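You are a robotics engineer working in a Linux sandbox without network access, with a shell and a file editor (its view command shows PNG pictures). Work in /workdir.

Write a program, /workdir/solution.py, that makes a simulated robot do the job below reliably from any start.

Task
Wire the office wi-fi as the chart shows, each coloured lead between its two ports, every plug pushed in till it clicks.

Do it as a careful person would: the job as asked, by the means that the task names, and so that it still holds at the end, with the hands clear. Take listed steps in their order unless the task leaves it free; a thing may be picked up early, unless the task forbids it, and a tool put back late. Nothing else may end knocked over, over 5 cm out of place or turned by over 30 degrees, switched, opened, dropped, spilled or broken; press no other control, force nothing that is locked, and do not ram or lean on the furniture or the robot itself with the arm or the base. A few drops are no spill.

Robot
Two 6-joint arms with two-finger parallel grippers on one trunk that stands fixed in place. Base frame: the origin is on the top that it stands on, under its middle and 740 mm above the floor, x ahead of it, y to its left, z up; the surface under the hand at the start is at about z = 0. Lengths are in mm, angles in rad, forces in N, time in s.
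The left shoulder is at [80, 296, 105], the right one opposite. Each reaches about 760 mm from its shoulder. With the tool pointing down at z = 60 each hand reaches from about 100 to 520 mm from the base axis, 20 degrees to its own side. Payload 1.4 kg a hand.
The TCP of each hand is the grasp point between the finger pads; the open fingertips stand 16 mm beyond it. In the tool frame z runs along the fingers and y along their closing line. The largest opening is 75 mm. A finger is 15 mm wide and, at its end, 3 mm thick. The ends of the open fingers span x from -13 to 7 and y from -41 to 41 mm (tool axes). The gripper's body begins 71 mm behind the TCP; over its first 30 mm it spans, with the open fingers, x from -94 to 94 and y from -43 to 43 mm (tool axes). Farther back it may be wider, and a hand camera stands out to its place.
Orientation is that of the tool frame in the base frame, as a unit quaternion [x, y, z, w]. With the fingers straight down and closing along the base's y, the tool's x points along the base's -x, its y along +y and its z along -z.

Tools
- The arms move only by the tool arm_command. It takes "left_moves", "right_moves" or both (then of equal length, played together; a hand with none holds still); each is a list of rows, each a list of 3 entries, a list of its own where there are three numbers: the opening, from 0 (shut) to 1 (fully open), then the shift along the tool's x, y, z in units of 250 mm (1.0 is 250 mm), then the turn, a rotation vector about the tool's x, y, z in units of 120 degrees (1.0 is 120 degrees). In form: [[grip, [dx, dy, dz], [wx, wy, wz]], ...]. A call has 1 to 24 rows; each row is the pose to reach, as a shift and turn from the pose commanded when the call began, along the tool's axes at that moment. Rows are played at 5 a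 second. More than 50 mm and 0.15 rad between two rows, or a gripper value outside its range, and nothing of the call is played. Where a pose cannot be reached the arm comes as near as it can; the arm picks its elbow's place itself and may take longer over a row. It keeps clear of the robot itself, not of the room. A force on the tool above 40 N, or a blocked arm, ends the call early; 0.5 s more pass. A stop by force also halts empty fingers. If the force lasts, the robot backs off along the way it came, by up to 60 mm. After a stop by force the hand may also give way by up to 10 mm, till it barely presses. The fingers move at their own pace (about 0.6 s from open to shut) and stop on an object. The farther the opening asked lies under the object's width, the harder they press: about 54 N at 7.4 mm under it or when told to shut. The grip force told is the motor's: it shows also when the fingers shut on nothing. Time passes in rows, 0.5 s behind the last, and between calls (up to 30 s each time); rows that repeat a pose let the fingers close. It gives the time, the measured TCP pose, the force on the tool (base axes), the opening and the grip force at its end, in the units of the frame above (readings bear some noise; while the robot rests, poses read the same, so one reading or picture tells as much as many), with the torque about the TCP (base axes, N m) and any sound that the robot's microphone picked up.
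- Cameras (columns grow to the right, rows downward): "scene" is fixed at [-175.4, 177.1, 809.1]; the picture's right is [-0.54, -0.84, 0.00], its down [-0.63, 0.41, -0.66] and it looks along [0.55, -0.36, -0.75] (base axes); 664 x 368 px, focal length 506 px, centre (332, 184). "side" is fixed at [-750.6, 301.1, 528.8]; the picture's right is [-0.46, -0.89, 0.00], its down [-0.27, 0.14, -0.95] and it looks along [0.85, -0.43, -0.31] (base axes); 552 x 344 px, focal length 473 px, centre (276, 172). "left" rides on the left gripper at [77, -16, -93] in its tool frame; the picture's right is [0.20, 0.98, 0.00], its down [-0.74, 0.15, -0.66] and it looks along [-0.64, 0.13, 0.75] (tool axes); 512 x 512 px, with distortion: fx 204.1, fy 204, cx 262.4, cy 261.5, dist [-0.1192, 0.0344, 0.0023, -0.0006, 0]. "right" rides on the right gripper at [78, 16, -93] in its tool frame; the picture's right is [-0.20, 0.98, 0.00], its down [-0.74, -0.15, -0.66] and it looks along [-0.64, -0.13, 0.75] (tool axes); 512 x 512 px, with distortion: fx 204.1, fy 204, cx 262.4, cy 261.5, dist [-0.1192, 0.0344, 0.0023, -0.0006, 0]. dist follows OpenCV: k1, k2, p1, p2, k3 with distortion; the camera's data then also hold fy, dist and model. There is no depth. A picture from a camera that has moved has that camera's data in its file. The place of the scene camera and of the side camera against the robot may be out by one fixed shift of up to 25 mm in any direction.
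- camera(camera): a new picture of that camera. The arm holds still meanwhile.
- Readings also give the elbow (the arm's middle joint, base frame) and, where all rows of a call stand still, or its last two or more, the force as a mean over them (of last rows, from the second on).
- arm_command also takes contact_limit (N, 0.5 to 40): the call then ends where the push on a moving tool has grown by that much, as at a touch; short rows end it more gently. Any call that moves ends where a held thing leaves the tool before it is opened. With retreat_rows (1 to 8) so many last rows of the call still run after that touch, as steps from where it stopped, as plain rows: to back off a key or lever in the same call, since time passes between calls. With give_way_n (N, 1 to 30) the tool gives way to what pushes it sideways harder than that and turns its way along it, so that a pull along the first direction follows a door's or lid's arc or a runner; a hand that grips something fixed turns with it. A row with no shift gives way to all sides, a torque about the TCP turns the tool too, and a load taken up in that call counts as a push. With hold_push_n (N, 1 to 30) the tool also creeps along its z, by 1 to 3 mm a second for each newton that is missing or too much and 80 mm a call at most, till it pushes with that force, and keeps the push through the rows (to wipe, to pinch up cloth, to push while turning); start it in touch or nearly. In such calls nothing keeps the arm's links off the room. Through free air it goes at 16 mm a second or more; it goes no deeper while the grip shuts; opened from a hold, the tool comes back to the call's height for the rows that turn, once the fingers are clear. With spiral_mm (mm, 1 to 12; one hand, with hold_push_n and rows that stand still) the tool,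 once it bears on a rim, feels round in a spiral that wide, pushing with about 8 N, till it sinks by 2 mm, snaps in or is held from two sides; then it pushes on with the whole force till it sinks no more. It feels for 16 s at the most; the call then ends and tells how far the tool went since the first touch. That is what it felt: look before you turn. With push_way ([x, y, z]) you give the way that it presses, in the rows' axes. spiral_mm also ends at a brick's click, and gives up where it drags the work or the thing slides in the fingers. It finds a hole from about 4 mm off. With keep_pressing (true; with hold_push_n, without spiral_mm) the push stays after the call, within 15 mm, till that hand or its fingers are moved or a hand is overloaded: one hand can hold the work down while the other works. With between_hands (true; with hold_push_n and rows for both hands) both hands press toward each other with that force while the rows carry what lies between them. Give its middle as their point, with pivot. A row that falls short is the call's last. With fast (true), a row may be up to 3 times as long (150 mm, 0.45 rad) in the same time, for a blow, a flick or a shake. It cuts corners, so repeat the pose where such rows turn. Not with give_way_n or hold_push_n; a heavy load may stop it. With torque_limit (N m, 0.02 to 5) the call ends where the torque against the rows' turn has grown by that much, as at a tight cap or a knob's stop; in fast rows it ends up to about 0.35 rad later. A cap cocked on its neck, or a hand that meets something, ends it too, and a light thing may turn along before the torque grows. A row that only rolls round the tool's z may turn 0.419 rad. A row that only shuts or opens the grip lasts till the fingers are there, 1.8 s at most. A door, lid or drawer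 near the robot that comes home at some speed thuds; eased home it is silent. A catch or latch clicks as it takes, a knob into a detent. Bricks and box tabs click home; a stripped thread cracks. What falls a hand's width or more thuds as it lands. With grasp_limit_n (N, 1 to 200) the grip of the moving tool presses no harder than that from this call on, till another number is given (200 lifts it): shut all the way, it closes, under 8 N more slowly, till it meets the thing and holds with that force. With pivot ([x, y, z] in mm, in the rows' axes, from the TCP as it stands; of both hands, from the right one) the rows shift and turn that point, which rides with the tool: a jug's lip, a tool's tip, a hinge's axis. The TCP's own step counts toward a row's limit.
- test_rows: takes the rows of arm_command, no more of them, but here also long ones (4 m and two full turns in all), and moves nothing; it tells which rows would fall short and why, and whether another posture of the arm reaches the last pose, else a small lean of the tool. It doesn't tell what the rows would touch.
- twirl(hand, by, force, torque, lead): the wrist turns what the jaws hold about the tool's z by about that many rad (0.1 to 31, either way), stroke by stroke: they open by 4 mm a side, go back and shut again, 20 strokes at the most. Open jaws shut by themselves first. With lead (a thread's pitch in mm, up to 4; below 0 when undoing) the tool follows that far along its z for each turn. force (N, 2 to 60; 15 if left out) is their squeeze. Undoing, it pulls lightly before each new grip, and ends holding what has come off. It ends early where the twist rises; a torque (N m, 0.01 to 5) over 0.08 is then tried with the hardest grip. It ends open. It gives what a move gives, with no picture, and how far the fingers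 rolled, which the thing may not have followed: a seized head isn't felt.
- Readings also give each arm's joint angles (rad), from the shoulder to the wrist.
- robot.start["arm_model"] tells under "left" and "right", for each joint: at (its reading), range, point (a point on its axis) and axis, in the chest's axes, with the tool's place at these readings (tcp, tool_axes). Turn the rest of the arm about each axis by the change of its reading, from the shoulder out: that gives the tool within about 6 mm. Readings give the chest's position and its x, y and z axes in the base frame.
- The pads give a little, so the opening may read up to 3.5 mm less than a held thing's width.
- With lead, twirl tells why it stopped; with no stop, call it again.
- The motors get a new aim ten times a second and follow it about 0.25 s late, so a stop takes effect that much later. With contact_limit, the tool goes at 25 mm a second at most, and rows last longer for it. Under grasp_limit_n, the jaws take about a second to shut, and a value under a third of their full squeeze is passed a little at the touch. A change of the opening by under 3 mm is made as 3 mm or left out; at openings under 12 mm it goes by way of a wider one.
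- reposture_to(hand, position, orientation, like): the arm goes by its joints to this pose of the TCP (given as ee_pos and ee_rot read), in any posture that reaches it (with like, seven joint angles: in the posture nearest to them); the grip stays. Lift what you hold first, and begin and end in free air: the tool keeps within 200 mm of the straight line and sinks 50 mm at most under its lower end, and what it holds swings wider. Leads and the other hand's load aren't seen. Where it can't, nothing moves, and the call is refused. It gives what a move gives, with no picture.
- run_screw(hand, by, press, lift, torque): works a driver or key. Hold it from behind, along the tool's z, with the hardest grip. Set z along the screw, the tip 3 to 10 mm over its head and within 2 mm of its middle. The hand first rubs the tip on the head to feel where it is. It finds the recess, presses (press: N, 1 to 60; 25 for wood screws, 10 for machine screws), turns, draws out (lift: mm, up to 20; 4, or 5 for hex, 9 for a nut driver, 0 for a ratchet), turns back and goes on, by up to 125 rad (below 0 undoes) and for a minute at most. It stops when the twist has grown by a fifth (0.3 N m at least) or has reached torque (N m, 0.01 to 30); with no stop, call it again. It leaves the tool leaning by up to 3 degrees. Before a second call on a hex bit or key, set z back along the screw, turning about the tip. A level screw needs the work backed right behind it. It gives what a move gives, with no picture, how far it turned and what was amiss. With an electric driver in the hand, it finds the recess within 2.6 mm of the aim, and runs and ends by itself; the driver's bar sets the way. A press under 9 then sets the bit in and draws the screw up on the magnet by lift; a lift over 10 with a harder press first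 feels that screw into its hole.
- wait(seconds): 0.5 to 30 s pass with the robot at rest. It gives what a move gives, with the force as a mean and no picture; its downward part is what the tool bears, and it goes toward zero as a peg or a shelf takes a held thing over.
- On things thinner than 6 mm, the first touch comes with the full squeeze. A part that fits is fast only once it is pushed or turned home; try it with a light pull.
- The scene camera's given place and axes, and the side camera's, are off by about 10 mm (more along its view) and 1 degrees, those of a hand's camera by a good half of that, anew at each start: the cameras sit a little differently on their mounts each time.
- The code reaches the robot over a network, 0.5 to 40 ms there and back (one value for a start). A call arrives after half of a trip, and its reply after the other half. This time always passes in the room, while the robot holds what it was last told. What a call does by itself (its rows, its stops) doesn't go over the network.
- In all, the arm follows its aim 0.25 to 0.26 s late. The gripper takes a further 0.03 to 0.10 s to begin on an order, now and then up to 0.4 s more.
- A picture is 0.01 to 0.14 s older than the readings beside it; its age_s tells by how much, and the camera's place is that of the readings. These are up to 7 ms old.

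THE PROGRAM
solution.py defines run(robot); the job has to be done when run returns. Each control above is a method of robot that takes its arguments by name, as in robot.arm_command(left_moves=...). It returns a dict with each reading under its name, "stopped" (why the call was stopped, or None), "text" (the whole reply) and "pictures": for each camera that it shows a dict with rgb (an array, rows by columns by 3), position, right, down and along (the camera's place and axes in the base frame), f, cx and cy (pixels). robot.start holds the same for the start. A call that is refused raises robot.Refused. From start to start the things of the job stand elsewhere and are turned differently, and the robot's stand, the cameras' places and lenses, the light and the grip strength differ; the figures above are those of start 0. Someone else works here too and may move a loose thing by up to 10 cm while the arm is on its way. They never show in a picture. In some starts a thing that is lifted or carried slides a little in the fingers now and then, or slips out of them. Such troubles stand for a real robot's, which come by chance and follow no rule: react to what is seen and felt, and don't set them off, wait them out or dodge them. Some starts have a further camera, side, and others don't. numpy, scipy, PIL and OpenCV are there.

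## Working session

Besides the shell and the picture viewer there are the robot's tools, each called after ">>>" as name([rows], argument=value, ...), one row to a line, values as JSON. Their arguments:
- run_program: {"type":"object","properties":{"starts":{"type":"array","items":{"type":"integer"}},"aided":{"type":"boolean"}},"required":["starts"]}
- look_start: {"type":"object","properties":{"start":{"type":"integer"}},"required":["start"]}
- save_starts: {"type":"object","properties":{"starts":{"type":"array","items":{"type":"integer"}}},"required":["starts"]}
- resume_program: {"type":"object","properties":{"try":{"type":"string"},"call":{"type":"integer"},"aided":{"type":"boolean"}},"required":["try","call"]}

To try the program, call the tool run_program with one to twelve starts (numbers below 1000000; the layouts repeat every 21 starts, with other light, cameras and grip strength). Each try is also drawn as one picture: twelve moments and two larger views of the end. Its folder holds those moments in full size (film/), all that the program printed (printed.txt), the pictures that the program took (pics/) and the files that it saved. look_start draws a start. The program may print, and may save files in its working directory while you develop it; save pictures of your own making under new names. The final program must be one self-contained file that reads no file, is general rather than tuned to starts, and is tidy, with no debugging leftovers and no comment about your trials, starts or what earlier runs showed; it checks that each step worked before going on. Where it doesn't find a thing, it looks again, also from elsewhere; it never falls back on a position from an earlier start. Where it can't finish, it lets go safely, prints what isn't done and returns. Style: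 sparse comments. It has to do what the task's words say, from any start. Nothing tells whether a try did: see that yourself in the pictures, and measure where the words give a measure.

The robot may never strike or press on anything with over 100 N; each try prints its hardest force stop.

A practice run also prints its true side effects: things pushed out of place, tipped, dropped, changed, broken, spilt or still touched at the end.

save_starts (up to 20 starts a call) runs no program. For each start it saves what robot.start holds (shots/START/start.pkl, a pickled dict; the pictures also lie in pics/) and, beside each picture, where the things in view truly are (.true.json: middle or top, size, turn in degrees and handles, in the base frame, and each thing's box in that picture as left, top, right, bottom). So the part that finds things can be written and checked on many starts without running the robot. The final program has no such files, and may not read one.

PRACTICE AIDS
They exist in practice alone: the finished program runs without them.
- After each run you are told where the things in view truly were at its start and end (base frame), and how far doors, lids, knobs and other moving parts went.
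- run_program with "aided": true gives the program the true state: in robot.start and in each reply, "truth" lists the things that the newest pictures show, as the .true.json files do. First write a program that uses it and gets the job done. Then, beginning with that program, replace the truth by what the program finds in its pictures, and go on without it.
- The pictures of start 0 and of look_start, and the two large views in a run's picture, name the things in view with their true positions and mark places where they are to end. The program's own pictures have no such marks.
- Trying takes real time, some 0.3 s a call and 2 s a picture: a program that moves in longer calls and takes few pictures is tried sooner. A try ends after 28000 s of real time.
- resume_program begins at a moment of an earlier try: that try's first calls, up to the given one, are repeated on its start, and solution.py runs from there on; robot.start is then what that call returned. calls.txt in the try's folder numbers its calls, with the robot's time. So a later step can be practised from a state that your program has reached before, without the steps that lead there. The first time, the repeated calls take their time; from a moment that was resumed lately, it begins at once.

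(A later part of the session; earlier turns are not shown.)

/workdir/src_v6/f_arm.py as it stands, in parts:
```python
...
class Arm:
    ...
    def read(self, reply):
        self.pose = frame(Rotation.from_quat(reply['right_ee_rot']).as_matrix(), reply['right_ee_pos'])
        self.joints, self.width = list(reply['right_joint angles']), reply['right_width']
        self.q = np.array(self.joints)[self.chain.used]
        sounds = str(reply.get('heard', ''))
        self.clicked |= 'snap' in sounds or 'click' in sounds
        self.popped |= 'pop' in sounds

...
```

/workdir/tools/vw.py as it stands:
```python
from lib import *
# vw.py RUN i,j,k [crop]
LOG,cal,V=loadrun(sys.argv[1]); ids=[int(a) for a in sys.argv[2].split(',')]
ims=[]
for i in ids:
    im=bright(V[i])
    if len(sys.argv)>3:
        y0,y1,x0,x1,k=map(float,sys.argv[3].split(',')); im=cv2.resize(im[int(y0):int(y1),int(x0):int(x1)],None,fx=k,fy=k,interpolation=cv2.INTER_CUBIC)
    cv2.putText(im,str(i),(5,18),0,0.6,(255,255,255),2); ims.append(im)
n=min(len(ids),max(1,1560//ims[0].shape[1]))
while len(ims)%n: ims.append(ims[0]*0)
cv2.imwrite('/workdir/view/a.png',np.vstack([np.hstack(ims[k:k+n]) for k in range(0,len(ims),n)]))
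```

View /workdir/view/a.png

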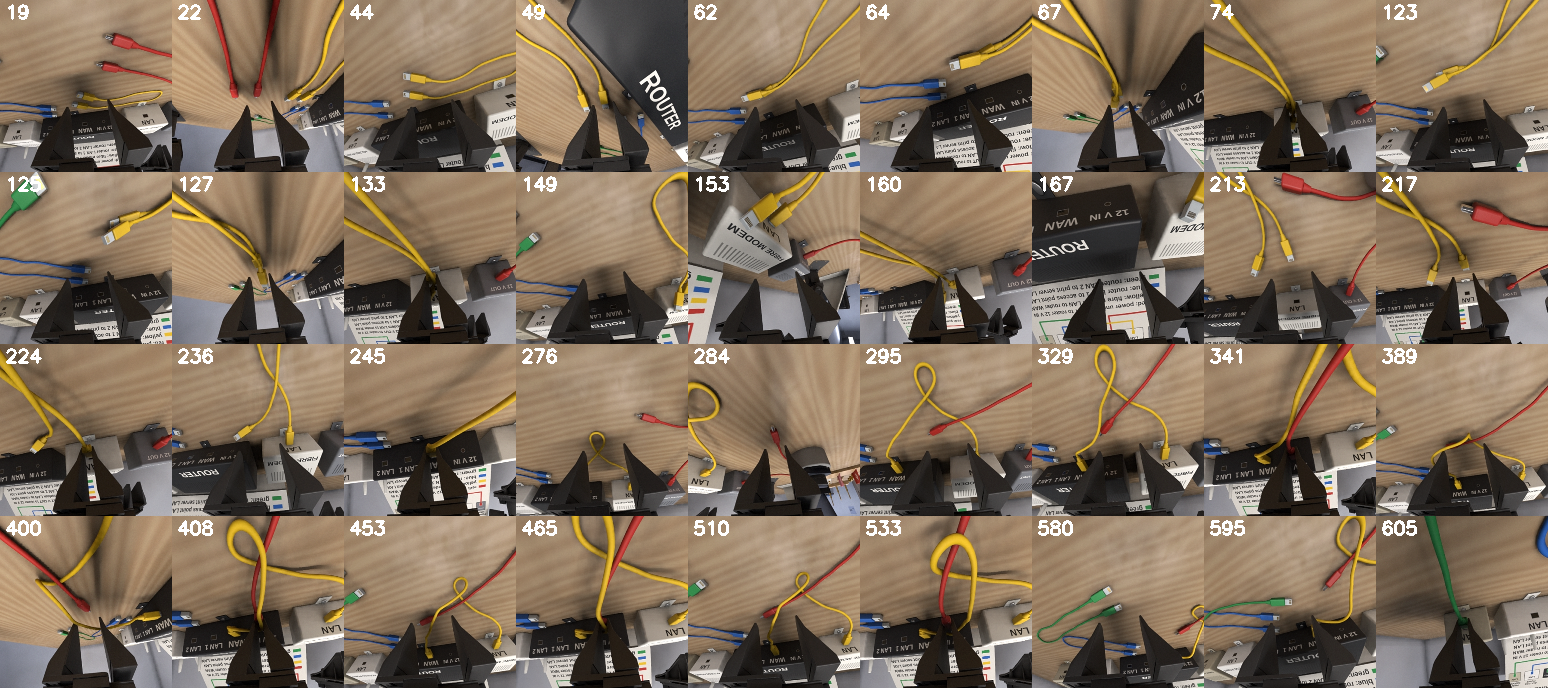

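>>> run_program(starts=[124,125,126,127,128,129,130,131,132,138,143,144])

```text
start 124: the program ran to its end; ended at 391 s after 226 calls; force stops 0; side effects: none; picture: runs/030_start124/film.png
truly, at the start (base frame, mm): red lead middle [207.0, -77.0, 3.0]; red plug middle [230.0, -212.0, 6.0], turned -163.0 degrees; red plug middle [266.0, -201.0, 6.0], turned -163.0 degrees; yellow lead middle [227.0, 33.0, 5.0]; yellow plug middle [274.0, -69.0, 6.0], turned -159.0 degrees; yellow plug middle [309.0, -55.0, 6.0], turned -159.0 degrees; blue lead middle [497.0, -359.0, 3.0]; blue plug middle [454.0, -248.0, 6.0], turned 12.0 degrees; blue plug middle [492.0, -240.0, 6.0], turned 12.0 degrees; green lead middle [386.0, -405.0, 3.0]; green plug middle [307.0, -291.0, 6.0], turned 27.0 degrees; green plug middle [341.0, -274.0, 6.0], turned 27.0 degrees; wiring chart middle [503.0, 115.0, 163.0], turned -46.0 degrees
truly, at the end (base frame, mm): red lead middle [175.0, -50.0, 19.0]; red plug middle [336.0, -52.0, 38.0], turned -45.0 degrees; red plug middle [167.0, 117.0, 38.0], turned -44.0 degrees; yellow lead middle [246.0, -89.0, 22.0]; yellow plug middle [253.0, 33.0, 38.0], turned -45.0 degrees; yellow plug middle [375.0, -89.0, 38.0], turned -46.0 degrees; blue lead middle [398.0, -265.0, 20.0]; blue plug middle [413.0, -127.0, 38.0], turned -45.0 degrees; blue plug middle [536.0, -249.0, 38.0], turned -45.0 degrees; green lead middle [454.0, -338.0, 19.0]; green plug middle [451.0, -165.0, 38.0], turned -45.0 degrees; green plug middle [627.0, -341.0, 38.0], turned -45.0 degrees; wiring chart middle [503.0, 115.0, 163.0], turned -46.0 degrees
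All four leads are plugged in.

start 125: the program ran to its end; ended at 348 s after 228 calls; force stops 0; side effects: none; picture: runs/030_start125/film.png
truly, at the start (base frame, mm): red lead middle [135.0, -181.0, 3.0]; red plug middle [225.0, -285.0, 6.0], turned -131.0 degrees; red plug middle [250.0, -257.0, 6.0], turned -131.0 degrees; yellow lead middle [147.0, 26.0, 3.0]; yellow plug middle [205.0, -75.0, 6.0], turned -147.0 degrees; yellow plug middle [237.0, -54.0, 6.0], turned -147.0 degrees; blue lead middle [459.0, -299.0, 3.0]; blue plug middle [355.0, -241.0, 6.0], turned 52.0 degrees; blue plug middle [379.0, -211.0, 6.0], turned 52.0 degrees; green lead middle [403.0, -451.0, 3.0]; green plug middle [324.0, -336.0, 6.0], turned 26.0 degrees; green plug middle [358.0, -319.0, 6.0], turned 26.0 degrees; wiring chart middle [533.0, 28.0, 163.0], turned -43.0 degrees
truly, at the end (base frame, mm): red lead middle [129.0, -87.0, 20.0]; red plug middle [300.0, -88.0, 38.0], turned -45.0 degrees; red plug middle [131.0, 82.0, 38.0], turned -47.0 degrees; yellow lead middle [209.0, -130.0, 21.0]; yellow plug middle [217.0, -2.0, 38.0], turned -44.0 degrees; yellow plug middle [339.0, -124.0, 38.0], turned -46.0 degrees; blue lead middle [355.0, -289.0, 22.0]; blue plug middle [378.0, -162.0, 38.0], turned -45.0 degrees; blue plug middle [499.0, -284.0, 38.0], turned -48.0 degrees; green lead middle [419.0, -374.0, 19.0]; green plug middle [416.0, -200.0, 38.0], turned -45.0 degrees; green plug middle [592.0, -376.0, 38.0], turned -45.0 degrees; wiring chart middle [533.0, 28.0, 163.0], turned -43.0 degrees
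All four leads are plugged in.

start 126: the program ran to its end; ended at 472 s after 318 calls; force stops 0; side effects: none; picture: runs/030_start126/film.png
truly, at the start (base frame, mm): red lead middle [160.0, -60.0, 4.0]; red plug middle [162.0, -197.0, 6.0], turned -173.0 degrees; red plug middle [200.0, -191.0, 6.0], turned -170.0 degrees; yellow lead middle [118.0, -87.0, 5.0]; yellow plug middle [241.0, -104.0, 7.0], turned -91.0 degrees; yellow plug middle [228.0, -77.0, 6.0], turned -104.0 degrees; blue lead middle [488.0, -296.0, 3.0]; blue plug middle [394.0, -252.0, 6.0], turned 80.0 degrees; blue plug middle [400.0, -214.0, 6.0], turned 80.0 degrees; green lead middle [337.0, -316.0, 3.0]; green plug middle [279.0, -189.0, 6.0], turned 17.0 degrees; green plug middle [315.0, -178.0, 6.0], turned 17.0 degrees; wiring chart middle [519.0, 33.0, 163.0], turned -42.0 degrees
truly, at the end (base frame, mm): red lead middle [155.0, -38.0, 22.0]; red plug middle [299.0, -87.0, 38.0], turned -47.0 degrees; red plug middle [132.0, 81.0, 38.0], turned -40.0 degrees; yellow lead middle [195.0, -76.0, 33.0]; yellow plug middle [338.0, -124.0, 38.0], turned -48.0 degrees; yellow plug middle [217.0, -2.0, 38.0], turned -45.0 degrees; blue lead middle [401.0, -224.0, 24.0]; blue plug middle [500.0, -285.0, 38.0], turned -45.0 degrees; blue plug middle [377.0, -163.0, 37.0], turned -46.0 degrees; green lead middle [419.0, -374.0, 19.0]; green plug middle [416.0, -201.0, 38.0], turned -45.0 degrees; green plug middle [592.0, -377.0, 38.0], turned -45.0 degrees; wiring chart middle [519.0, 33.0, 163.0], turned -42.0 degrees
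All four leads are plugged in.

start 127: the program ran to its end; ended at 356 s after 221 calls; force stops 0; side effects: none; picture: runs/030_start127/film.png
truly, at the start (base frame, mm): red lead middle [149.0, -175.0, 3.0]; red plug middle [254.0, -262.0, 6.0], turned -122.0 degrees; red plug middle [274.0, -230.0, 6.0], turned -122.0 degrees; yellow lead middle [142.0, -18.0, 3.0]; yellow plug middle [225.0, -104.0, 6.0], turned -127.0 degrees; yellow plug middle [248.0, -74.0, 6.0], turned -127.0 degrees; blue lead middle [484.0, -303.0, 3.0]; blue plug middle [386.0, -242.0, 6.0], turned 57.0 degrees; blue plug middle [407.0, -210.0, 6.0], turned 57.0 degrees; green lead middle [397.0, -445.0, 3.0]; green plug middle [312.0, -334.0, 6.0], turned 29.0 degrees; green plug middle [346.0, -316.0, 6.0], turned 29.0 degrees; wiring chart middle [532.0, 14.0, 163.0], turned -44.0 degrees
truly, at the end (base frame, mm): red lead middle [137.0, -94.0, 19.0]; red plug middle [300.0, -88.0, 39.0], turned -45.0 degrees; red plug middle [131.0, 82.0, 38.0], turned -46.0 degrees; yellow lead middle [194.0, -128.0, 22.0]; yellow plug middle [339.0, -124.0, 38.0], turned -47.0 degrees; yellow plug middle [218.0, -2.0, 38.0], turned -45.0 degrees; blue lead middle [359.0, -295.0, 20.0]; blue plug middle [378.0, -162.0, 38.0], turned -45.0 degrees; blue plug middle [500.0, -284.0, 38.0], turned -45.0 degrees; green lead middle [419.0, -374.0, 20.0]; green plug middle [416.0, -200.0, 38.0], turned -45.0 degrees; green plug middle [592.0, -377.0, 38.0], turned -45.0 degrees; wiring chart middle [532.0, 14.0, 163.0], turned -44.0 degrees
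All four leads are plugged in.

start 128: the program ran to its end; ended at 388 s after 264 calls; force stops 0; side effects: none; picture: runs/030_start128/film.png
truly, at the start (base frame, mm): red lead middle [118.0, -159.0, 3.0]; red plug middle [188.0, -277.0, 6.0], turned -142.0 degrees; red plug middle [218.0, -254.0, 6.0], turned -142.0 degrees; yellow lead middle [182.0, -120.0, 3.0]; yellow plug middle [271.0, -199.0, 6.0], turned -122.0 degrees; yellow plug middle [291.0, -166.0, 6.0], turned -122.0 degrees; blue lead middle [465.0, -284.0, 3.0]; blue plug middle [376.0, -210.0, 6.0], turned 49.0 degrees; blue plug middle [401.0, -182.0, 6.0], turned 49.0 degrees; green lead middle [479.0, -460.0, 3.0]; green plug middle [367.0, -379.0, 6.0], turned 46.0 degrees; green plug middle [393.0, -352.0, 6.0], turned 46.0 degrees; wiring chart middle [505.0, 54.0, 163.0], turned -43.0 degrees
truly, at the end (base frame, mm): red lead middle [130.0, -88.0, 20.0]; red plug middle [300.0, -88.0, 39.0], turned -45.0 degrees; red plug middle [131.0, 82.0, 38.0], turned -44.0 degrees; yellow lead middle [201.0, -140.0, 20.0]; yellow plug middle [339.0, -124.0, 38.0], turned -45.0 degrees; yellow plug middle [217.0, -2.0, 38.0], turned -45.0 degrees; blue lead middle [373.0, -291.0, 21.0]; blue plug middle [500.0, -285.0, 38.0], turned -45.0 degrees; blue plug middle [378.0, -162.0, 38.0], turned -45.0 degrees; green lead middle [419.0, -374.0, 20.0]; green plug middle [416.0, -200.0, 38.0], turned -45.0 degrees; green plug middle [592.0, -377.0, 38.0], turned -45.0 degrees; wiring chart middle [505.0, 54.0, 163.0], turned -43.0 degrees
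All four leads are plugged in.

start 129: the program ran to its end; ended at 432 s after 321 calls; force stops 0; side effects: none; picture: runs/030_start129/film.png
truly, at the start (base frame, mm): red lead middle [191.0, -141.0, 4.0]; red plug middle [219.0, -277.0, 6.0], turned -164.0 degrees; red plug middle [245.0, -263.0, 6.0], turned -163.0 degrees; yellow lead middle [208.0, -54.0, 5.0]; yellow plug middle [281.0, -140.0, 6.0], turned -128.0 degrees; yellow plug middle [302.0, -131.0, 6.0], turned -138.0 degrees; blue lead middle [471.0, -288.0, 3.0]; blue plug middle [380.0, -217.0, 6.0], turned 51.0 degrees; blue plug middle [404.0, -187.0, 6.0], turned 51.0 degrees; green lead middle [445.0, -407.0, 3.0]; green plug middle [323.0, -342.0, 6.0], turned 54.0 degrees; green plug middle [345.0, -311.0, 6.0], turned 54.0 degrees; wiring chart middle [541.0, 17.0, 163.0], turned -45.0 degrees
truly, at the end (base frame, mm): red lead middle [145.0, -44.0, 29.0]; red plug middle [299.0, -87.0, 38.0], turned -47.0 degrees; red plug middle [132.0, 81.0, 38.0], turned -43.0 degrees; yellow lead middle [196.0, -87.0, 27.0]; yellow plug middle [339.0, -124.0, 38.0], turned -46.0 degrees; yellow plug middle [217.0, -2.0, 38.0], turned -46.0 degrees; blue lead middle [373.0, -291.0, 21.0]; blue plug middle [500.0, -284.0, 38.0], turned -45.0 degrees; blue plug middle [378.0, -162.0, 38.0], turned -45.0 degrees; green lead middle [419.0, -374.0, 19.0]; green plug middle [416.0, -200.0, 38.0], turned -45.0 degrees; green plug middle [592.0, -376.0, 38.0], turned -45.0 degrees; wiring chart middle [541.0, 17.0, 163.0], turned -45.0 degrees
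Setback: the cord is not where it was seen.
All four leads are plugged in.

start 130: the program ran to its end; ended at 363 s after 212 calls; force stops 0; side effects: none; picture: runs/030_start130/film.png
truly, at the start (base frame, mm): red lead middle [173.0, -73.0, 4.0]; red plug middle [186.0, -211.0, 7.0], turned -168.0 degrees; red plug middle [215.0, -201.0, 7.0], turned -172.0 degrees; yellow lead middle [153.0, -132.0, 5.0]; yellow plug middle [269.0, -168.0, 6.0], turned -99.0 degrees; yellow plug middle [269.0, -130.0, 7.0], turned -101.0 degrees; blue lead middle [469.0, -287.0, 4.0]; blue plug middle [369.0, -224.0, 6.0], turned 54.0 degrees; blue plug middle [392.0, -194.0, 6.0], turned 54.0 degrees; green lead middle [441.0, -352.0, 3.0]; green plug middle [322.0, -281.0, 6.0], turned 51.0 degrees; green plug middle [346.0, -251.0, 6.0], turned 51.0 degrees; wiring chart middle [498.0, 46.0, 163.0], turned -47.0 degrees
truly, at the end (base frame, mm): red lead middle [177.0, -30.0, 24.0]; red plug middle [300.0, -88.0, 38.0], turned -11.0 degrees; red plug middle [131.0, 82.0, 39.0], turned -47.0 degrees; yellow lead middle [201.0, -139.0, 20.0]; yellow plug middle [339.0, -124.0, 38.0], turned -45.0 degrees; yellow plug middle [218.0, -2.0, 38.0], turned -45.0 degrees; blue lead middle [373.0, -291.0, 21.0]; blue plug middle [500.0, -284.0, 38.0], turned -45.0 degrees; blue plug middle [378.0, -162.0, 38.0], turned -45.0 degrees; green lead middle [419.0, -374.0, 20.0]; green plug middle [416.0, -200.0, 38.0], turned -45.0 degrees; green plug middle [592.0, -377.0, 38.0], turned -45.0 degrees; wiring chart middle [498.0, 46.0, 163.0], turned -47.0 degrees
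All four leads are plugged in.

start 131: the program ran to its end; ended at 391 s after 256 calls; force stops 0; side effects: none; picture: runs/030_start131/film.png
truly, at the start (base frame, mm): red lead middle [138.0, -120.0, 3.0]; red plug middle [215.0, -234.0, 6.0], turned -138.0 degrees; red plug middle [243.0, -209.0, 6.0], turned -138.0 degrees; yellow lead middle [193.0, -20.0, 3.0]; yellow plug middle [267.0, -112.0, 6.0], turned -134.0 degrees; yellow plug middle [294.0, -85.0, 6.0], turned -134.0 degrees; blue lead middle [516.0, -377.0, 3.0]; blue plug middle [415.0, -314.0, 6.0], turned 49.0 degrees; blue plug middle [440.0, -285.0, 6.0], turned 49.0 degrees; green lead middle [332.0, -430.0, 3.0]; green plug middle [264.0, -309.0, 6.0], turned 21.0 degrees; green plug middle [299.0, -295.0, 6.0], turned 21.0 degrees; wiring chart middle [541.0, 17.0, 163.0], turned -45.0 degrees
truly, at the end (base frame, mm): red lead middle [137.0, -94.0, 18.0]; red plug middle [300.0, -88.0, 39.0], turned -45.0 degrees; red plug middle [131.0, 81.0, 38.0], turned -44.0 degrees; yellow lead middle [208.0, -131.0, 25.0]; yellow plug middle [218.0, -2.0, 38.0], turned -45.0 degrees; yellow plug middle [339.0, -124.0, 38.0], turned -47.0 degrees; blue lead middle [363.0, -300.0, 20.0]; blue plug middle [378.0, -162.0, 38.0], turned -45.0 degrees; blue plug middle [500.0, -284.0, 38.0], turned -45.0 degrees; green lead middle [419.0, -374.0, 20.0]; green plug middle [416.0, -200.0, 38.0], turned -45.0 degrees; green plug middle [592.0, -377.0, 38.0], turned -45.0 degrees; wiring chart middle [541.0, 17.0, 163.0], turned -45.0 degrees
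Setback: something else is between the fingers.
All four leads are plugged in.

start 132: the program ran to its end; ended at 1177 s after 769 calls; force stops 1, the hardest at 40 N; side effects: none; picture: runs/030_start132/film.png
truly, at the start (base frame, mm): red lead middle [189.0, -141.0, 3.0]; red plug middle [211.0, -277.0, 6.0], turned -162.0 degrees; red plug middle [247.0, -265.0, 6.0], turned -160.0 degrees; yellow lead middle [232.0, -120.0, 5.0]; yellow plug middle [297.0, -220.0, 6.0], turned -139.0 degrees; yellow plug middle [318.0, -201.0, 6.0], turned -142.0 degrees; blue lead middle [455.0, -346.0, 4.0]; blue plug middle [379.0, -254.0, 6.0], turned 32.0 degrees; blue plug middle [411.0, -235.0, 6.0], turned 29.0 degrees; green lead middle [496.0, -414.0, 3.0]; green plug middle [361.0, -378.0, 6.0], turned 66.0 degrees; green plug middle [377.0, -346.0, 7.0], turned 69.0 degrees; wiring chart middle [541.0, 17.0, 163.0], turned -45.0 degrees
truly, at the end (base frame, mm): red lead middle [142.0, -84.0, 22.0]; red plug middle [300.0, -88.0, 39.0], turned -45.0 degrees; red plug middle [131.0, 82.0, 38.0], turned -44.0 degrees; yellow lead middle [201.0, -140.0, 20.0]; yellow plug middle [339.0, -125.0, 38.0], turned -45.0 degrees; yellow plug middle [218.0, -2.0, 38.0], turned -45.0 degrees; blue lead middle [405.0, -261.0, 34.0]; blue plug middle [476.0, -211.0, 6.0], turned -26.0 degrees; blue plug middle [378.0, -163.0, 38.0], turned -44.0 degrees; green lead middle [440.0, -321.0, 43.0]; green plug middle [416.0, -201.0, 38.0], turned -45.0 degrees; green plug middle [591.0, -376.0, 38.0], turned -49.0 degrees; wiring chart middle [541.0, 17.0, 163.0], turned -45.0 degrees
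Setback: the plug did not go home.
Setback: the fingers met something on their way down.
Setback: the fingers met something on their way down.
Setback: the fingers met something on their way down.
Setback: the fingers met something on their way down.
Setback: the cord is not where it was seen.
Setback: the cord lies out of reach.
Setback: the cord lies out of reach.
Setback: the cord lies out of reach.
Setback: the plug is not where it was seen.
Setback: the cord is not where it was seen.
Setback: the cord is not where it was seen.
Setback: the cord is not where it was seen.
Setback: the cord is not where it was seen.
Setback: the cord is not where it was seen.
Setback: the cord is not where it was seen.
Setback: the cord is not where it was seen.
Setback: no free way.
Not done: no plug is home in access point LAN.

start 138: the program ran to its end; ended at 685 s after 423 calls; force stops 0; side effects: none; picture: runs/030_start138/film.png
truly, at the start (base frame, mm): red lead middle [160.0, -14.0, 3.0]; red plug middle [197.0, -147.0, 6.0], turned -157.0 degrees; red plug middle [232.0, -132.0, 6.0], turned -157.0 degrees; yellow lead middle [270.0, -20.0, 3.0]; yellow plug middle [312.0, -119.0, 6.0], turned -168.0 degrees; yellow plug middle [349.0, -111.0, 6.0], turned -168.0 degrees; blue lead middle [462.0, -289.0, 3.0]; blue plug middle [403.0, -186.0, 6.0], turned 20.0 degrees; blue plug middle [438.0, -173.0, 6.0], turned 19.0 degrees; green lead middle [439.0, -379.0, 3.0]; green plug middle [312.0, -325.0, 6.0], turned 60.0 degrees; green plug middle [331.0, -292.0, 6.0], turned 57.0 degrees; wiring chart middle [575.0, 50.0, 163.0], turned -45.0 degrees
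truly, at the end (base frame, mm): red lead middle [161.0, -50.0, 23.0]; red plug middle [334.0, -53.0, 38.0], turned -45.0 degrees; red plug middle [167.0, 117.0, 38.0], turned -44.0 degrees; yellow lead middle [272.0, -81.0, 30.0]; yellow plug middle [253.0, 33.0, 38.0], turned -43.0 degrees; yellow plug middle [374.0, -88.0, 38.0], turned -48.0 degrees; blue lead middle [408.0, -255.0, 21.0]; blue plug middle [536.0, -249.0, 38.0], turned -45.0 degrees; blue plug middle [413.0, -127.0, 38.0], turned -45.0 degrees; green lead middle [455.0, -339.0, 19.0]; green plug middle [452.0, -165.0, 38.0], turned -45.0 degrees; green plug middle [628.0, -341.0, 38.0], turned -45.0 degrees; wiring chart middle [575.0, 50.0, 163.0], turned -45.0 degrees
Setback: the plug did not go home.
All four leads are plugged in.

start 143: the program ran to its end; ended at 405 s after 289 calls; force stops 0; side effects: none; picture: runs/030_start143/film.png
truly, at the start (base frame, mm): red lead middle [24.0, -141.0, 3.0]; red plug middle [151.0, -195.0, 6.0], turned -105.0 degrees; red plug middle [160.0, -158.0, 6.0], turned -105.0 degrees; yellow lead middle [182.0, -111.0, 3.0]; yellow plug middle [291.0, -161.0, 6.0], turned -106.0 degrees; yellow plug middle [301.0, -125.0, 6.0], turned -106.0 degrees; blue lead middle [509.0, -327.0, 3.0]; blue plug middle [404.0, -279.0, 6.0], turned 65.0 degrees; blue plug middle [420.0, -245.0, 6.0], turned 65.0 degrees; green lead middle [344.0, -307.0, 3.0]; green plug middle [209.0, -289.0, 6.0], turned 80.0 degrees; green plug middle [215.0, -252.0, 6.0], turned 80.0 degrees; wiring chart middle [541.0, 17.0, 163.0], turned -45.0 degrees
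truly, at the end (base frame, mm): red lead middle [129.0, -87.0, 15.0]; red plug middle [299.0, -87.0, 36.0], turned -47.0 degrees; red plug middle [131.0, 82.0, 38.0], turned -44.0 degrees; yellow lead middle [198.0, -135.0, 20.0]; yellow plug middle [339.0, -124.0, 38.0], turned -47.0 degrees; yellow plug middle [217.0, -2.0, 38.0], turned -44.0 degrees; blue lead middle [402.0, -231.0, 22.0]; blue plug middle [378.0, -162.0, 38.0], turned -45.0 degrees; blue plug middle [500.0, -284.0, 38.0], turned -45.0 degrees; green lead middle [417.0, -372.0, 19.0]; green plug middle [416.0, -200.0, 38.0], turned -45.0 degrees; green plug middle [592.0, -376.0, 38.0], turned -45.0 degrees; wiring chart middle [541.0, 17.0, 163.0], turned -45.0 degrees
All four leads are plugged in.

start 144: the program ran to its end; ended at 486 s after 286 calls; force stops 1, the hardest at 40 N; side effects: none; picture: runs/030_start144/film.png
truly, at the start (base frame, mm): red lead middle [120.0, -150.0, 3.0]; red plug middle [209.0, -255.0, 6.0], turned -132.0 degrees; red plug middle [234.0, -227.0, 6.0], turned -132.0 degrees; yellow lead middle [159.0, -2.0, 3.0]; yellow plug middle [204.0, -112.0, 6.0], turned -151.0 degrees; yellow plug middle [237.0, -93.0, 6.0], turned -151.0 degrees; blue lead middle [439.0, -324.0, 4.0]; blue plug middle [353.0, -244.0, 6.0], turned 37.0 degrees; blue plug middle [381.0, -217.0, 6.0], turned 37.0 degrees; green lead middle [497.0, -433.0, 3.0]; green plug middle [372.0, -367.0, 6.0], turned 55.0 degrees; green plug middle [398.0, -340.0, 7.0], turned 57.0 degrees; wiring chart middle [560.0, 5.0, 163.0], turned -45.0 degrees
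truly, at the end (base frame, mm): red lead middle [130.0, -88.0, 20.0]; red plug middle [300.0, -88.0, 39.0], turned -45.0 degrees; red plug middle [131.0, 81.0, 38.0], turned -45.0 degrees; yellow lead middle [203.0, -142.0, 20.0]; yellow plug middle [339.0, -124.0, 38.0], turned -45.0 degrees; yellow plug middle [217.0, -2.0, 38.0], turned -44.0 degrees; blue lead middle [374.0, -289.0, 25.0]; blue plug middle [500.0, -284.0, 38.0], turned -45.0 degrees; blue plug middle [378.0, -162.0, 38.0], turned -45.0 degrees; green lead middle [422.0, -355.0, 23.0]; green plug middle [592.0, -376.0, 38.0], turned -45.0 degrees; green plug middle [416.0, -200.0, 38.0], turned -45.0 degrees; wiring chart middle [560.0, 5.0, 163.0], turned -45.0 degrees
Setback: the plug did not go home.
Setback in putting down: a pose is out of reach.
Setback: the plug did not go home.
All four leads are plugged in.
```

```bash
cd /workdir/tools; python sm.py '030_*' | cut -c1-700; grep -n "option\|spot\|SEATED\|SETBACK\|pop\|stopped\|INSPECT" ../runs/030_start132/notes.txt | sed -n '/print server LAN/,$p' | cut -c1-150 | head -48
```

```text
030_start124 391s | R0 OK | Y9 p OK | Y13 OK | R17 lay | R21 OK | G25 OK | B29 OK | B33 t2 OK | G38 lay | G41 t2 OK
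030_start125 348s | R0 OK | Y9 OK | Y13 OFF OK | R17 lay | R20 OK | G24 OK | B28 OK | B32 OK | G36 w2 lay | G39 OK
030_start126 472s | Y0 OK | Y9 OK | R13 lay | R16 t1 OK | R20 lay | R24 OK | G31 OK | B35 lay | B38 lay | B41 OK | B46 w3 lay | B50 lay | B54 p p OK | G58 OK
030_start127 356s | R0 OK | Y9 OK | Y13 OK | R17 OK | G21 p OK | B25 lay | B28 p OK | B32 OK | G37 lay | G41 OK
030_start128 388s | R0 OK | Y9 OK | Y13 OK | R17 x x w3 lay | R21 OK | G26 lay | G29 p OK | B33 OK | B37 OK | G42 OFF lay | G46 OK
030_start129 432s | R0 OK | Y9 OK | Y13 OK | R17 x x w2 lay | R24 x x w2 lay | R28 x w15 OK | G32 lay | G35 OK | B39 OK | B43 OK | G48 lay | G52 OK x !cord is not where it was see!
030_start130 363s | Y0 OK | Y9 OK | R13 OK | R18 OK | G22 lay | G25 p OK | B29 t1 p OK | B33 t1 OK | G38 OK
030_start131 391s | R0 OK | Y9 OK | Y13 OK | R18 w4 !something else is between fi! | R22 lay | R25 OK | G29 OK | B33 lay | B36 OK | B40 OK | G44 lay | G47 t1 OK
030_start132 1177s | R0 t2 OK | Y10 OK | Y14 OK | R19 lay | R23 OK | G27 lay | G30 p p p OK | B35 OK | B39 OK | G43 OFF !plug did not go home! lay POP [router LAN 1 inf True] [access point LAN inf True] | G58 p p OK [router LAN 1 inf False] [access point LAN inf False] | B71 OFF lay | B75 OFF !fingers met something on the! | B78 OFF OFF p t1 p p p p p t2 OK | B86 !fingers met something on the! | B89 OFF !fingers met something on the! | B98 !fingers met something on the! | B101 !cord is not where it was see! | B104 POP OFF OK [router LAN 2 3 True] FORCE p held? [access point LAN inf True] [print server LAN inf True] p held? p held? | B123 !cord lies out of reach! | B128 !cord lies out of reac
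030_start138 685s | R0 t1 OK | Y9 lay | Y12 t1 p p p p p p !plug did not go home! lay | Y16 lay | Y19 w16 lay | Y22 OK | Y27 lay | Y31 lay | Y35 OK | R39 lay | R43 w16 lay OFF | R46 lay OFF | R49 t8 p p OK | G55 lay | G58 OK | B62 OK | B66 OK | G71 lay | G74 OK
030_start143 405s | R0 OK | Y9 OK | Y13 OK | R17 lay | R20 OK | G24 lay | G27 OK | B31 lay | B34 OK | B38 lay | B44 OK | G48 lay | G51 OK
030_start144 486s | R0 OK | Y9 OK | Y13 OK | R17 OK | G21 lay | G24 p p p p p p !plug did not go home! lay FORCE !in recovery a pose is out of! | G28 lay | G32 OK | B36 p p p p p p !plug did not go home! lay | B41 t1 OK | B45 OK | G49 t1 OK
230:[116]   option [ 156.7  -142.03    6.87] -157 print server LAN 0.4 cord 9 (False, (0, 0, 180, 0), 28, 0)
231:[116]   option [ 168.25 -176.42    6.28] -159 print server LAN 0.4 cord 10 (False, (0, 0, 180, 0), 28, 0)
241:[122]   spot [ 306.72 -232.1 ] yaw -44 swing -87 rests -73 cost 0.99
262:[134]   option [ 168.76 -176.84    6.35] -162 print server LAN 0.4 cord 10 (False, (0, 0, 180, 0), 28, 0)
263:[134]   option [ 262.16 -238.96    4.68] -88 print server LAN 0.1 cord 9 (True, (-2, 38, 8, 0), 32, 0)
295:[149]   SEATED green print server LAN True
309:[156]   option [ 98.71 -39.14   7.  ] 176 access point LAN 0.28 cord 10 (True, (-2, 33, -16, 0), 29, 2)
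310:[156]   option [ 92.75 -76.69   6.09] 173 access point LAN 0.24 cord 10 (True, (-2, 29, -16, 0), 35, 0)
332:[167]   SEATED blue access point LAN True
345:[174]   option [117.78 -75.42   6.72] 167 router LAN 1 0.2 cord 10 (True, (-2, 33, -16, 0), 35, 0)
366:[184]   SEATED blue router LAN 1 True
383:[193]   option [ 222.13 -273.65    5.26] -100 router LAN 2 0.2 cord 10 (True, (-2, 33, 16, 0), 35, 0)
384:[193]   option [346.11  16.77   5.84] 86 router LAN 2 0.91 cord 10 (False, (np.float64(-105.0), 20, 0, 0), 22, 0)
452:[229] SETBACK the plug did not go home
453:[229]   spot [ 312.   -258.92] yaw -66 swing -77 rests -66 cost 0.72
455:[230]         arm 23 t 454.7 w 12.7 heard: pop, pop
468:[239]   INSPECT power unit 12 V OUT -1 True
474:[241]   INSPECT fibre modem LAN 0 True
479:[243]   INSPECT router 12 V IN 0 True
481:[243]   INSPECT router WAN 2 True
490:[247]   INSPECT router LAN 1 inf True
499:[251]   INSPECT access point LAN inf True
504:[253]   INSPECT print server LAN 0 True
516:[257]   option [ 313.43 -292.9     7.38] -31 router LAN 2 0.12 cord 8 (True, (-2, 33, 8, 0), 32, 0)
539:[269]         arm 23 t 524.9 w 13.0 stopped in row 13 (right hand): the arm was blocked; the commanded pose is now the measured one
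546:[271]   SEATED green router LAN 2 True
568:[280]   INSPECT power unit 12 V OUT 0 True
573:[282]   INSPECT fibre modem LAN 0 True
578:[284]   INSPECT router 12 V IN 0 True
580:[284]   INSPECT router WAN 2 True
585:[286]   INSPECT router LAN 1 inf False
590:[288]   INSPECT router LAN 2 2 True
595:[290]   INSPECT access point LAN inf False
600:[292]   INSPECT print server LAN 0 True
617:[300]   option [ 233.76 -111.38    7.1 ] 118 access point LAN 1.87 cord 0 (False, (0, 0, 180, 0), 28, 0)
618:[300]   option [ 204.84 -108.45    6.75] 97 access point LAN 0.64 cord 3 (False, (-20, 0, 180, 0), 22, 0)
627:[305]   spot [ 295.05 -123.54] yaw 94 swing 46 rests 74 cost 0.44
652:[319]   option [254.06 -83.43   3.29] 126 access point LAN 1.51 cord 0 (False, (-20, 0, 180, 0), 28, 0)
658:[322] SETBACK the fingers met something on their way down
694:[339]   option [250.66 -65.89   6.11] 83 access point LAN 0.38 cord 5 (True, (-2, 33, 0, 0), 28, 0)
695:[339]   option [209.86 -33.85   6.33] 59 access point LAN 0.06 cord 2 (True, (-2, 33, 0, 0), 22, 0)
741:[359]         arm 23 t 678.4 w 12.7 stopped in row 13 (right hand): the arm was blocked; the commanded pose is now the measured one
755:[364]   SEATED blue access point LAN True
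768:[371]   option [238.58 -54.15   9.58] 102 router LAN 1 1.54 cord 0 (True, (-2, 33, 0, 0), 28, 0)
774:[374] SETBACK the fingers met something on their way down
788:[381]   option [243.1  -53.46   6.25] 104 router LAN 1 0.89 cord 5 (False, (np.float64(-89.0), 0, 0, 0), 22, 0)
789:[381]   option [251.58 -60.69   6.37] 90 router LAN 1 0.83 cord 4 (False, (np.float64(-73.0), 0, 0, 0), 22, 0)
797:[386] SETBACK the fingers met something on their way down
```

```bash
cd /workdir/tools; sed -n '385,456p' ../runs/030_start132/notes.txt | grep -v "test\|travel" | cut -c1-150 | awk 'NR<16 || NR>50'; python vw.py 030_start132 34,43,44,45,47,48,49,58,59,120,123,124 0,400,40,480,0.885
```

```text
[194]         arm 24 t 340.9 w 34.8
[195]         arm 1 t 341.6 w 34.8
[196]     view 46 marks 0 tool [ 221.45 -262.02   53.14  -84.05   32.76    0.22] res [0.79 0.38 0.02]
[196]   refit [ 222.   -273.92    5.73] [-99.67   0.18  -0.21] doubt [0.05 0.05 0.02]
[197]         arm 5 t 343.4 w 34.8
[198]         arm 1 t 344.2 w 34.8
[199]         arm 2 t 345.3 w 13.0
[199]   gripped [-11.47   0.    10.87   0.    32.81   0.  ] asked [-11.26  -2.65  12.43  16.    33.     0.  ] width 13.0
[200]         arm 24 t 350.7 w 13.0
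[201]         arm 6 t 352.5 w 12.7
[201]   OFF [-0.55 -5.59 -1.93  0.03  0.   -0.  ]
[202]         rep 0 t 353.2 w 12.7
[203]         arm 1 t 353.9 w 12.7
[204]         arm 14 t 357.3 w 12.7
[204]       tip [ 3.72 -6.68 -0.78] ang [-0.33  0.1  -0.84] trim [0. 0. 0.]
[222]       tip [-0.56 -4.24  1.38] ang [-1.08  2.24 -0.21] trim [-2.18  3.83  0.34]
[223]         arm 14 t 425.5 w 12.7
[223]       tip [-0.34 -5.94 -1.29] ang [-0.55  0.23 -0.85] trim [-2.18  3.83  0.34]
[224]         arm 24 t 430.9 w 12.7
[224]       tip [-1.07 -4.64 -7.48] ang [-0.97  2.1  -0.18] trim [-2.03  3.57  0.98]
[225]         arm 14 t 434.3 w 12.7
[225]       tip [-0.18 -6.35 -0.3 ] ang [-0.44  0.2  -1.01] trim [-2.03  3.57  0.98]
[226]         arm 24 t 439.7 w 12.7
[226]       tip [-2.4  -4.4  -4.58] ang [-1.08  2.39 -0.9 ] trim [-1.79  3.7   0.41]
[227]         arm 14 t 443.1 w 12.7
[227]       tip [-0.43 -6.03 -1.71] ang [-0.37  0.29 -0.74] trim [-1.79  3.7   0.41]
[228]         arm 24 t 448.5 w 12.7
[228]       tip [ 0.28 -4.44 -3.01] ang [-0.83  2.21  0.2 ] trim [-1.55  3.53  1.35]
[229]         arm 2 t 449.4 w 12.7
[229]       tip [  0.06 -14.2   -1.62] ang [-0.37  0.86 -0.97] trim [-1.55  3.53  1.35]
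[229] SETBACK the plug did not go home
[229]   spot [ 312.   -258.92] yaw -66 swing -77 rests -66 cost 0.72
[230]         arm 23 t 454.7 w 12.7 heard: pop, pop
[231]         arm 2 t 455.7 w 12.7
```

View /workdir/view/a.png

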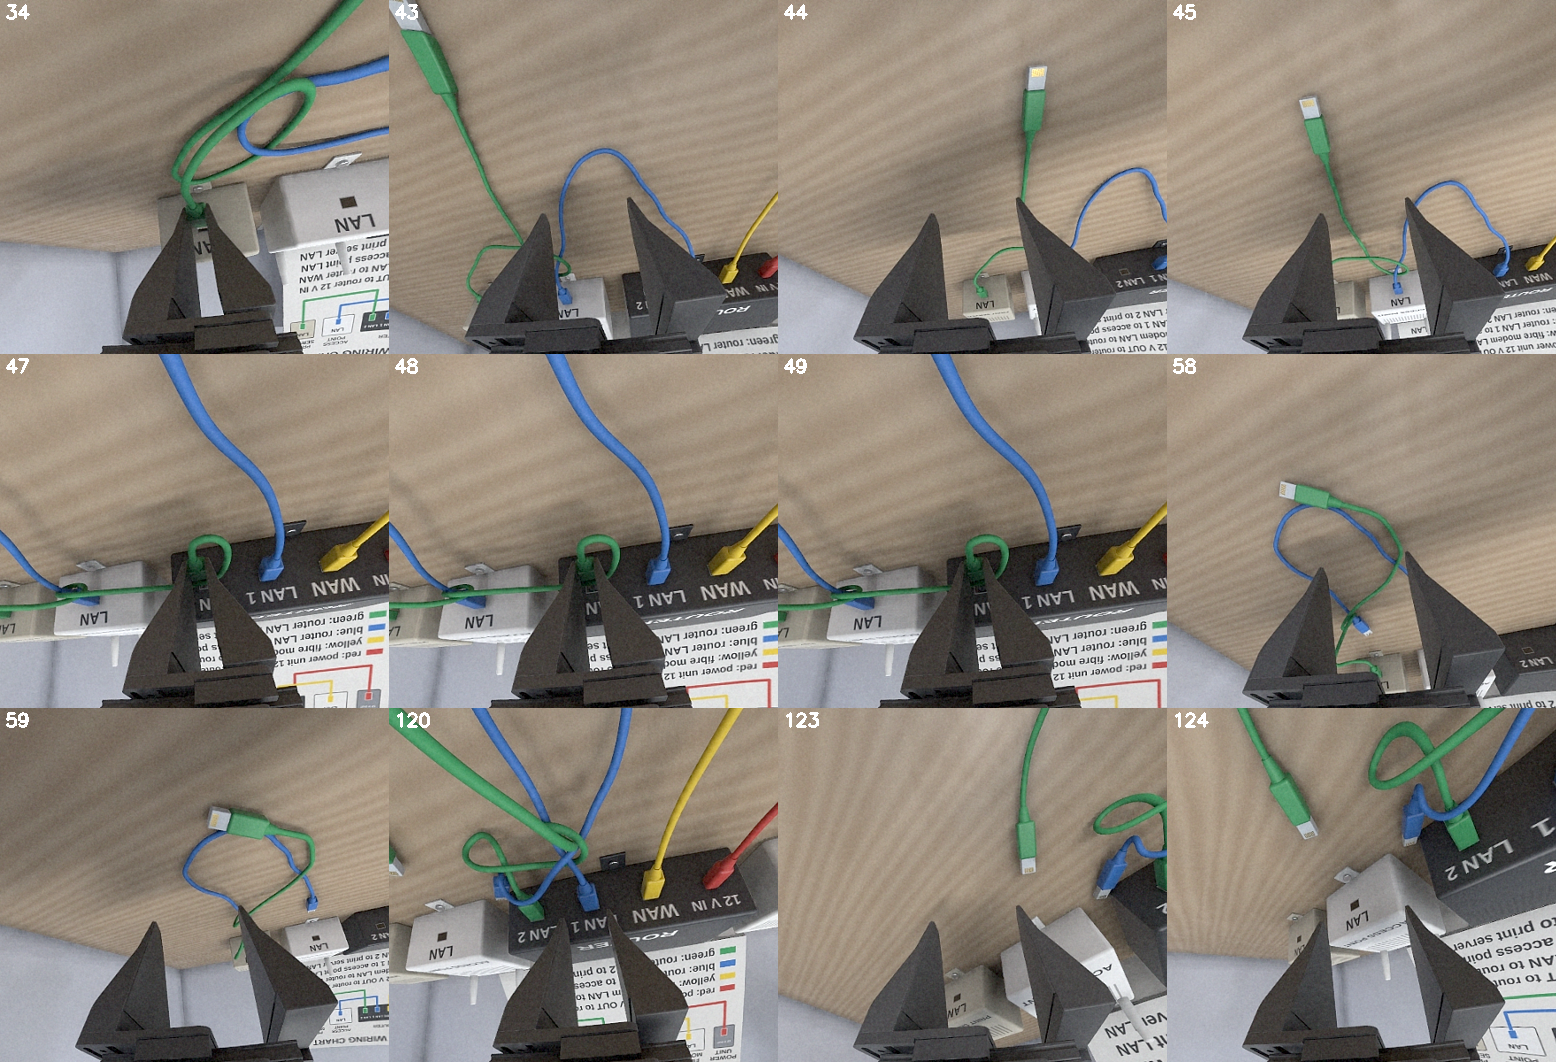

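```bash
cd /workdir/tools; cat > ww.py <<'E'
import sys,glob,re,numpy as np
wrap=lambda a:(a+180)%360-180
az=lambda x,y:np.degrees(np.arctan2(y+335,x+96))
num=lambda s:[float(v) for v in re.findall(r'-?\d+\.?\d*(?:e-?\d+)?',s)]
for pat in sys.argv[1:]:
  for d in sorted(glob.glob('/workdir/runs/'+pat)):
    try: L=open(d+'/notes.txt').read().split('\n')
    except: continue
    out=[];col=None;h=None;bad=False
    for l in L:
        if 'STEP' in l: col=l.split()[-1];h=None
        elif 'refit' in l and col:
            v=num(l.split('refit')[1]);x,y=v[:2];mid=160 if col in('green','blue') else 20
            h=mid+wrap(v[3]-mid);p=(x,y)
        elif '  spot [' in l and h is not None:
            v=num(l.split('spot')[1]);r=mid+wrap(v[4]-mid)
            w=abs(h+wrap(v[4]-h)-az(*v[:2]))>180
            out.append('%s%s(%d,%d)%d>(%d,%d)%d'%('*'*int(w),col[0].upper(),*p,h,*v[:2],h+wrap(v[4]-h)));bad|=w;h=None
        elif 'SEATED' in l and h is not None:
            w=abs(h-az(*p))>180
            if w or out and out[-1].lstrip('*')[0]==col[0].upper(): out.append('%s%s%d!'%('*'*int(w),col[0].lower(),h))
            bad|=w;h=None
    n=int(d.split('start')[1])
    if bad: print(d.split('/')[-1],'L%d'%(n%21),' '.join(o for o in out if o.lstrip('*')[0].upper() in {k[1].upper() for k in out if k[0]=='*'})[:330])
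E
python ww.py '018_*' '019_*' '026_*' '028_*' '030_*'; grep -n "standing out red\|INSPECT router 12" ../runs/030_start143/notes.txt; grep -n "heard" ../runs/030_start143/notes.txt | cut -c1-80 | tr '\n' ';'
```

```text
018_start80 L17 *G(-25,-188)216>(124,-248)293 *g285! *B(117,-39)199>(267,-144)286 B(136,-59)189>(106,-74)166 b143! *B(144,-237)246>(249,-252)290 *b275! G(54,-215)207>(24,-95)149 G(21,-135)189>(21,-90)157 g168!
019_start69 L6 *G(157,-142)203>(307,-232)287 *g274! *G(212,-270)258>(317,-255)297 *g315! *b330!
026_start101 L17 *B(117,-39)200>(252,-174)281 *b293! *B(25,-192)231>(160,-252)291 *b293!
026_start105 L0 *B(103,-63)214>(253,-138)292 *b273! B(-15,-58)220>(-30,-88)198 B(-52,-122)219>(-52,-92)189 *B(-72,-108)210>(77,-168)296 *b290!
026_start111 L6 *G(157,-142)203>(307,-232)287 *g272! *G(227,-276)262>(317,-261)296 g11!
028_start122 L17 *G(-24,-190)214>(125,-250)293 *g286! *B(126,-63)198>(276,-213)285 B(115,-42)191>(40,-57)186 *B(41,-58)191>(191,-178)289 *b294! G(49,-211)205>(19,-76)149 g184!
030_start126 L0 *B(103,-63)214>(178,-123)276 *B(158,-149)267>(233,-134)305 *b279! *B(43,-227)266>(118,-212)305 *b297!
030_start132 L6 *G(156,-142)204>(306,-232)287 *g272! *G(222,-273)260>(312,-258)294 *g328!
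030_start143 L17 *B(116,-40)199>(251,-175)281 *b292! *B(26,-189)231>(161,-249)291 *b293!
491:[243]   standing out red 0 0.02
501:[247]   standing out red 2 0.05
502:[247]   INSPECT router 12 V IN 2 True
45:[26]         arm 13 t 51.8 w 10.9 heard: snap;81:[43]         arm 18 t 80.3 w 12.8 heard: snap stopped in row 9 (right hand): ;117:[61]         arm 18 t 109.3 w 12.8 heard: snap stopped in row 9 (right hand);186:[96]         arm 18 t 157.3 w 10.9 heard: snap stopped in row 8 (right hand);261:[130]         arm 13 t 213.5 w 13.0 heard: snap;326:[163]         arm 13 t 272.4 w 12.6 heard: snap;402:[202]         arm 13 t 332.3 w 12.6 heard: snap;467:[234]         arm 13 t 381.3 w 12.8 heard: snap;
```

```bash
cd /workdir/tools; grep -n " view " ../runs/030_start143/notes.txt | sed -n '14,20p;50,62p' | cut -c1-100 | awk '{print $1,$3,$8,$9,$10}' | tr '\n' ';'; python vw.py 030_start143 23,24,31,34,38,44,57,58 0,400,40,480,0.885
```

```text
134:[69] 18 -22.15 -163.31 73.62;141:[71] 19 -64.86 -189.54 50.85;161:[83] 20 -112.95 73.74 91.26;165:[85] 21 -80.54 72.82 90.92;170:[87] 22 -127.06 50.82 38.29;180:[93] 23 -40.11 50.34 89.75;197:[102] 24 43.43 -201.76 73.36;462:[232] 54 79.91 -43.67 50.75;477:[239] 55 -111.48 85.02 164.52;481:[241] 56 -119.43 74.03 112.4;490:[243] 57 12.7 120.5 91.59;495:[245] 58 7.14 119.37 103.04;500:[247] 59 -30.01 95.51 67.68;505:[249] 60 53.55 -31.94 94.49;514:[251] 61 -35.43 95.14 60.71;519:[253] 62 -51.7 75.33 80.57;
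```

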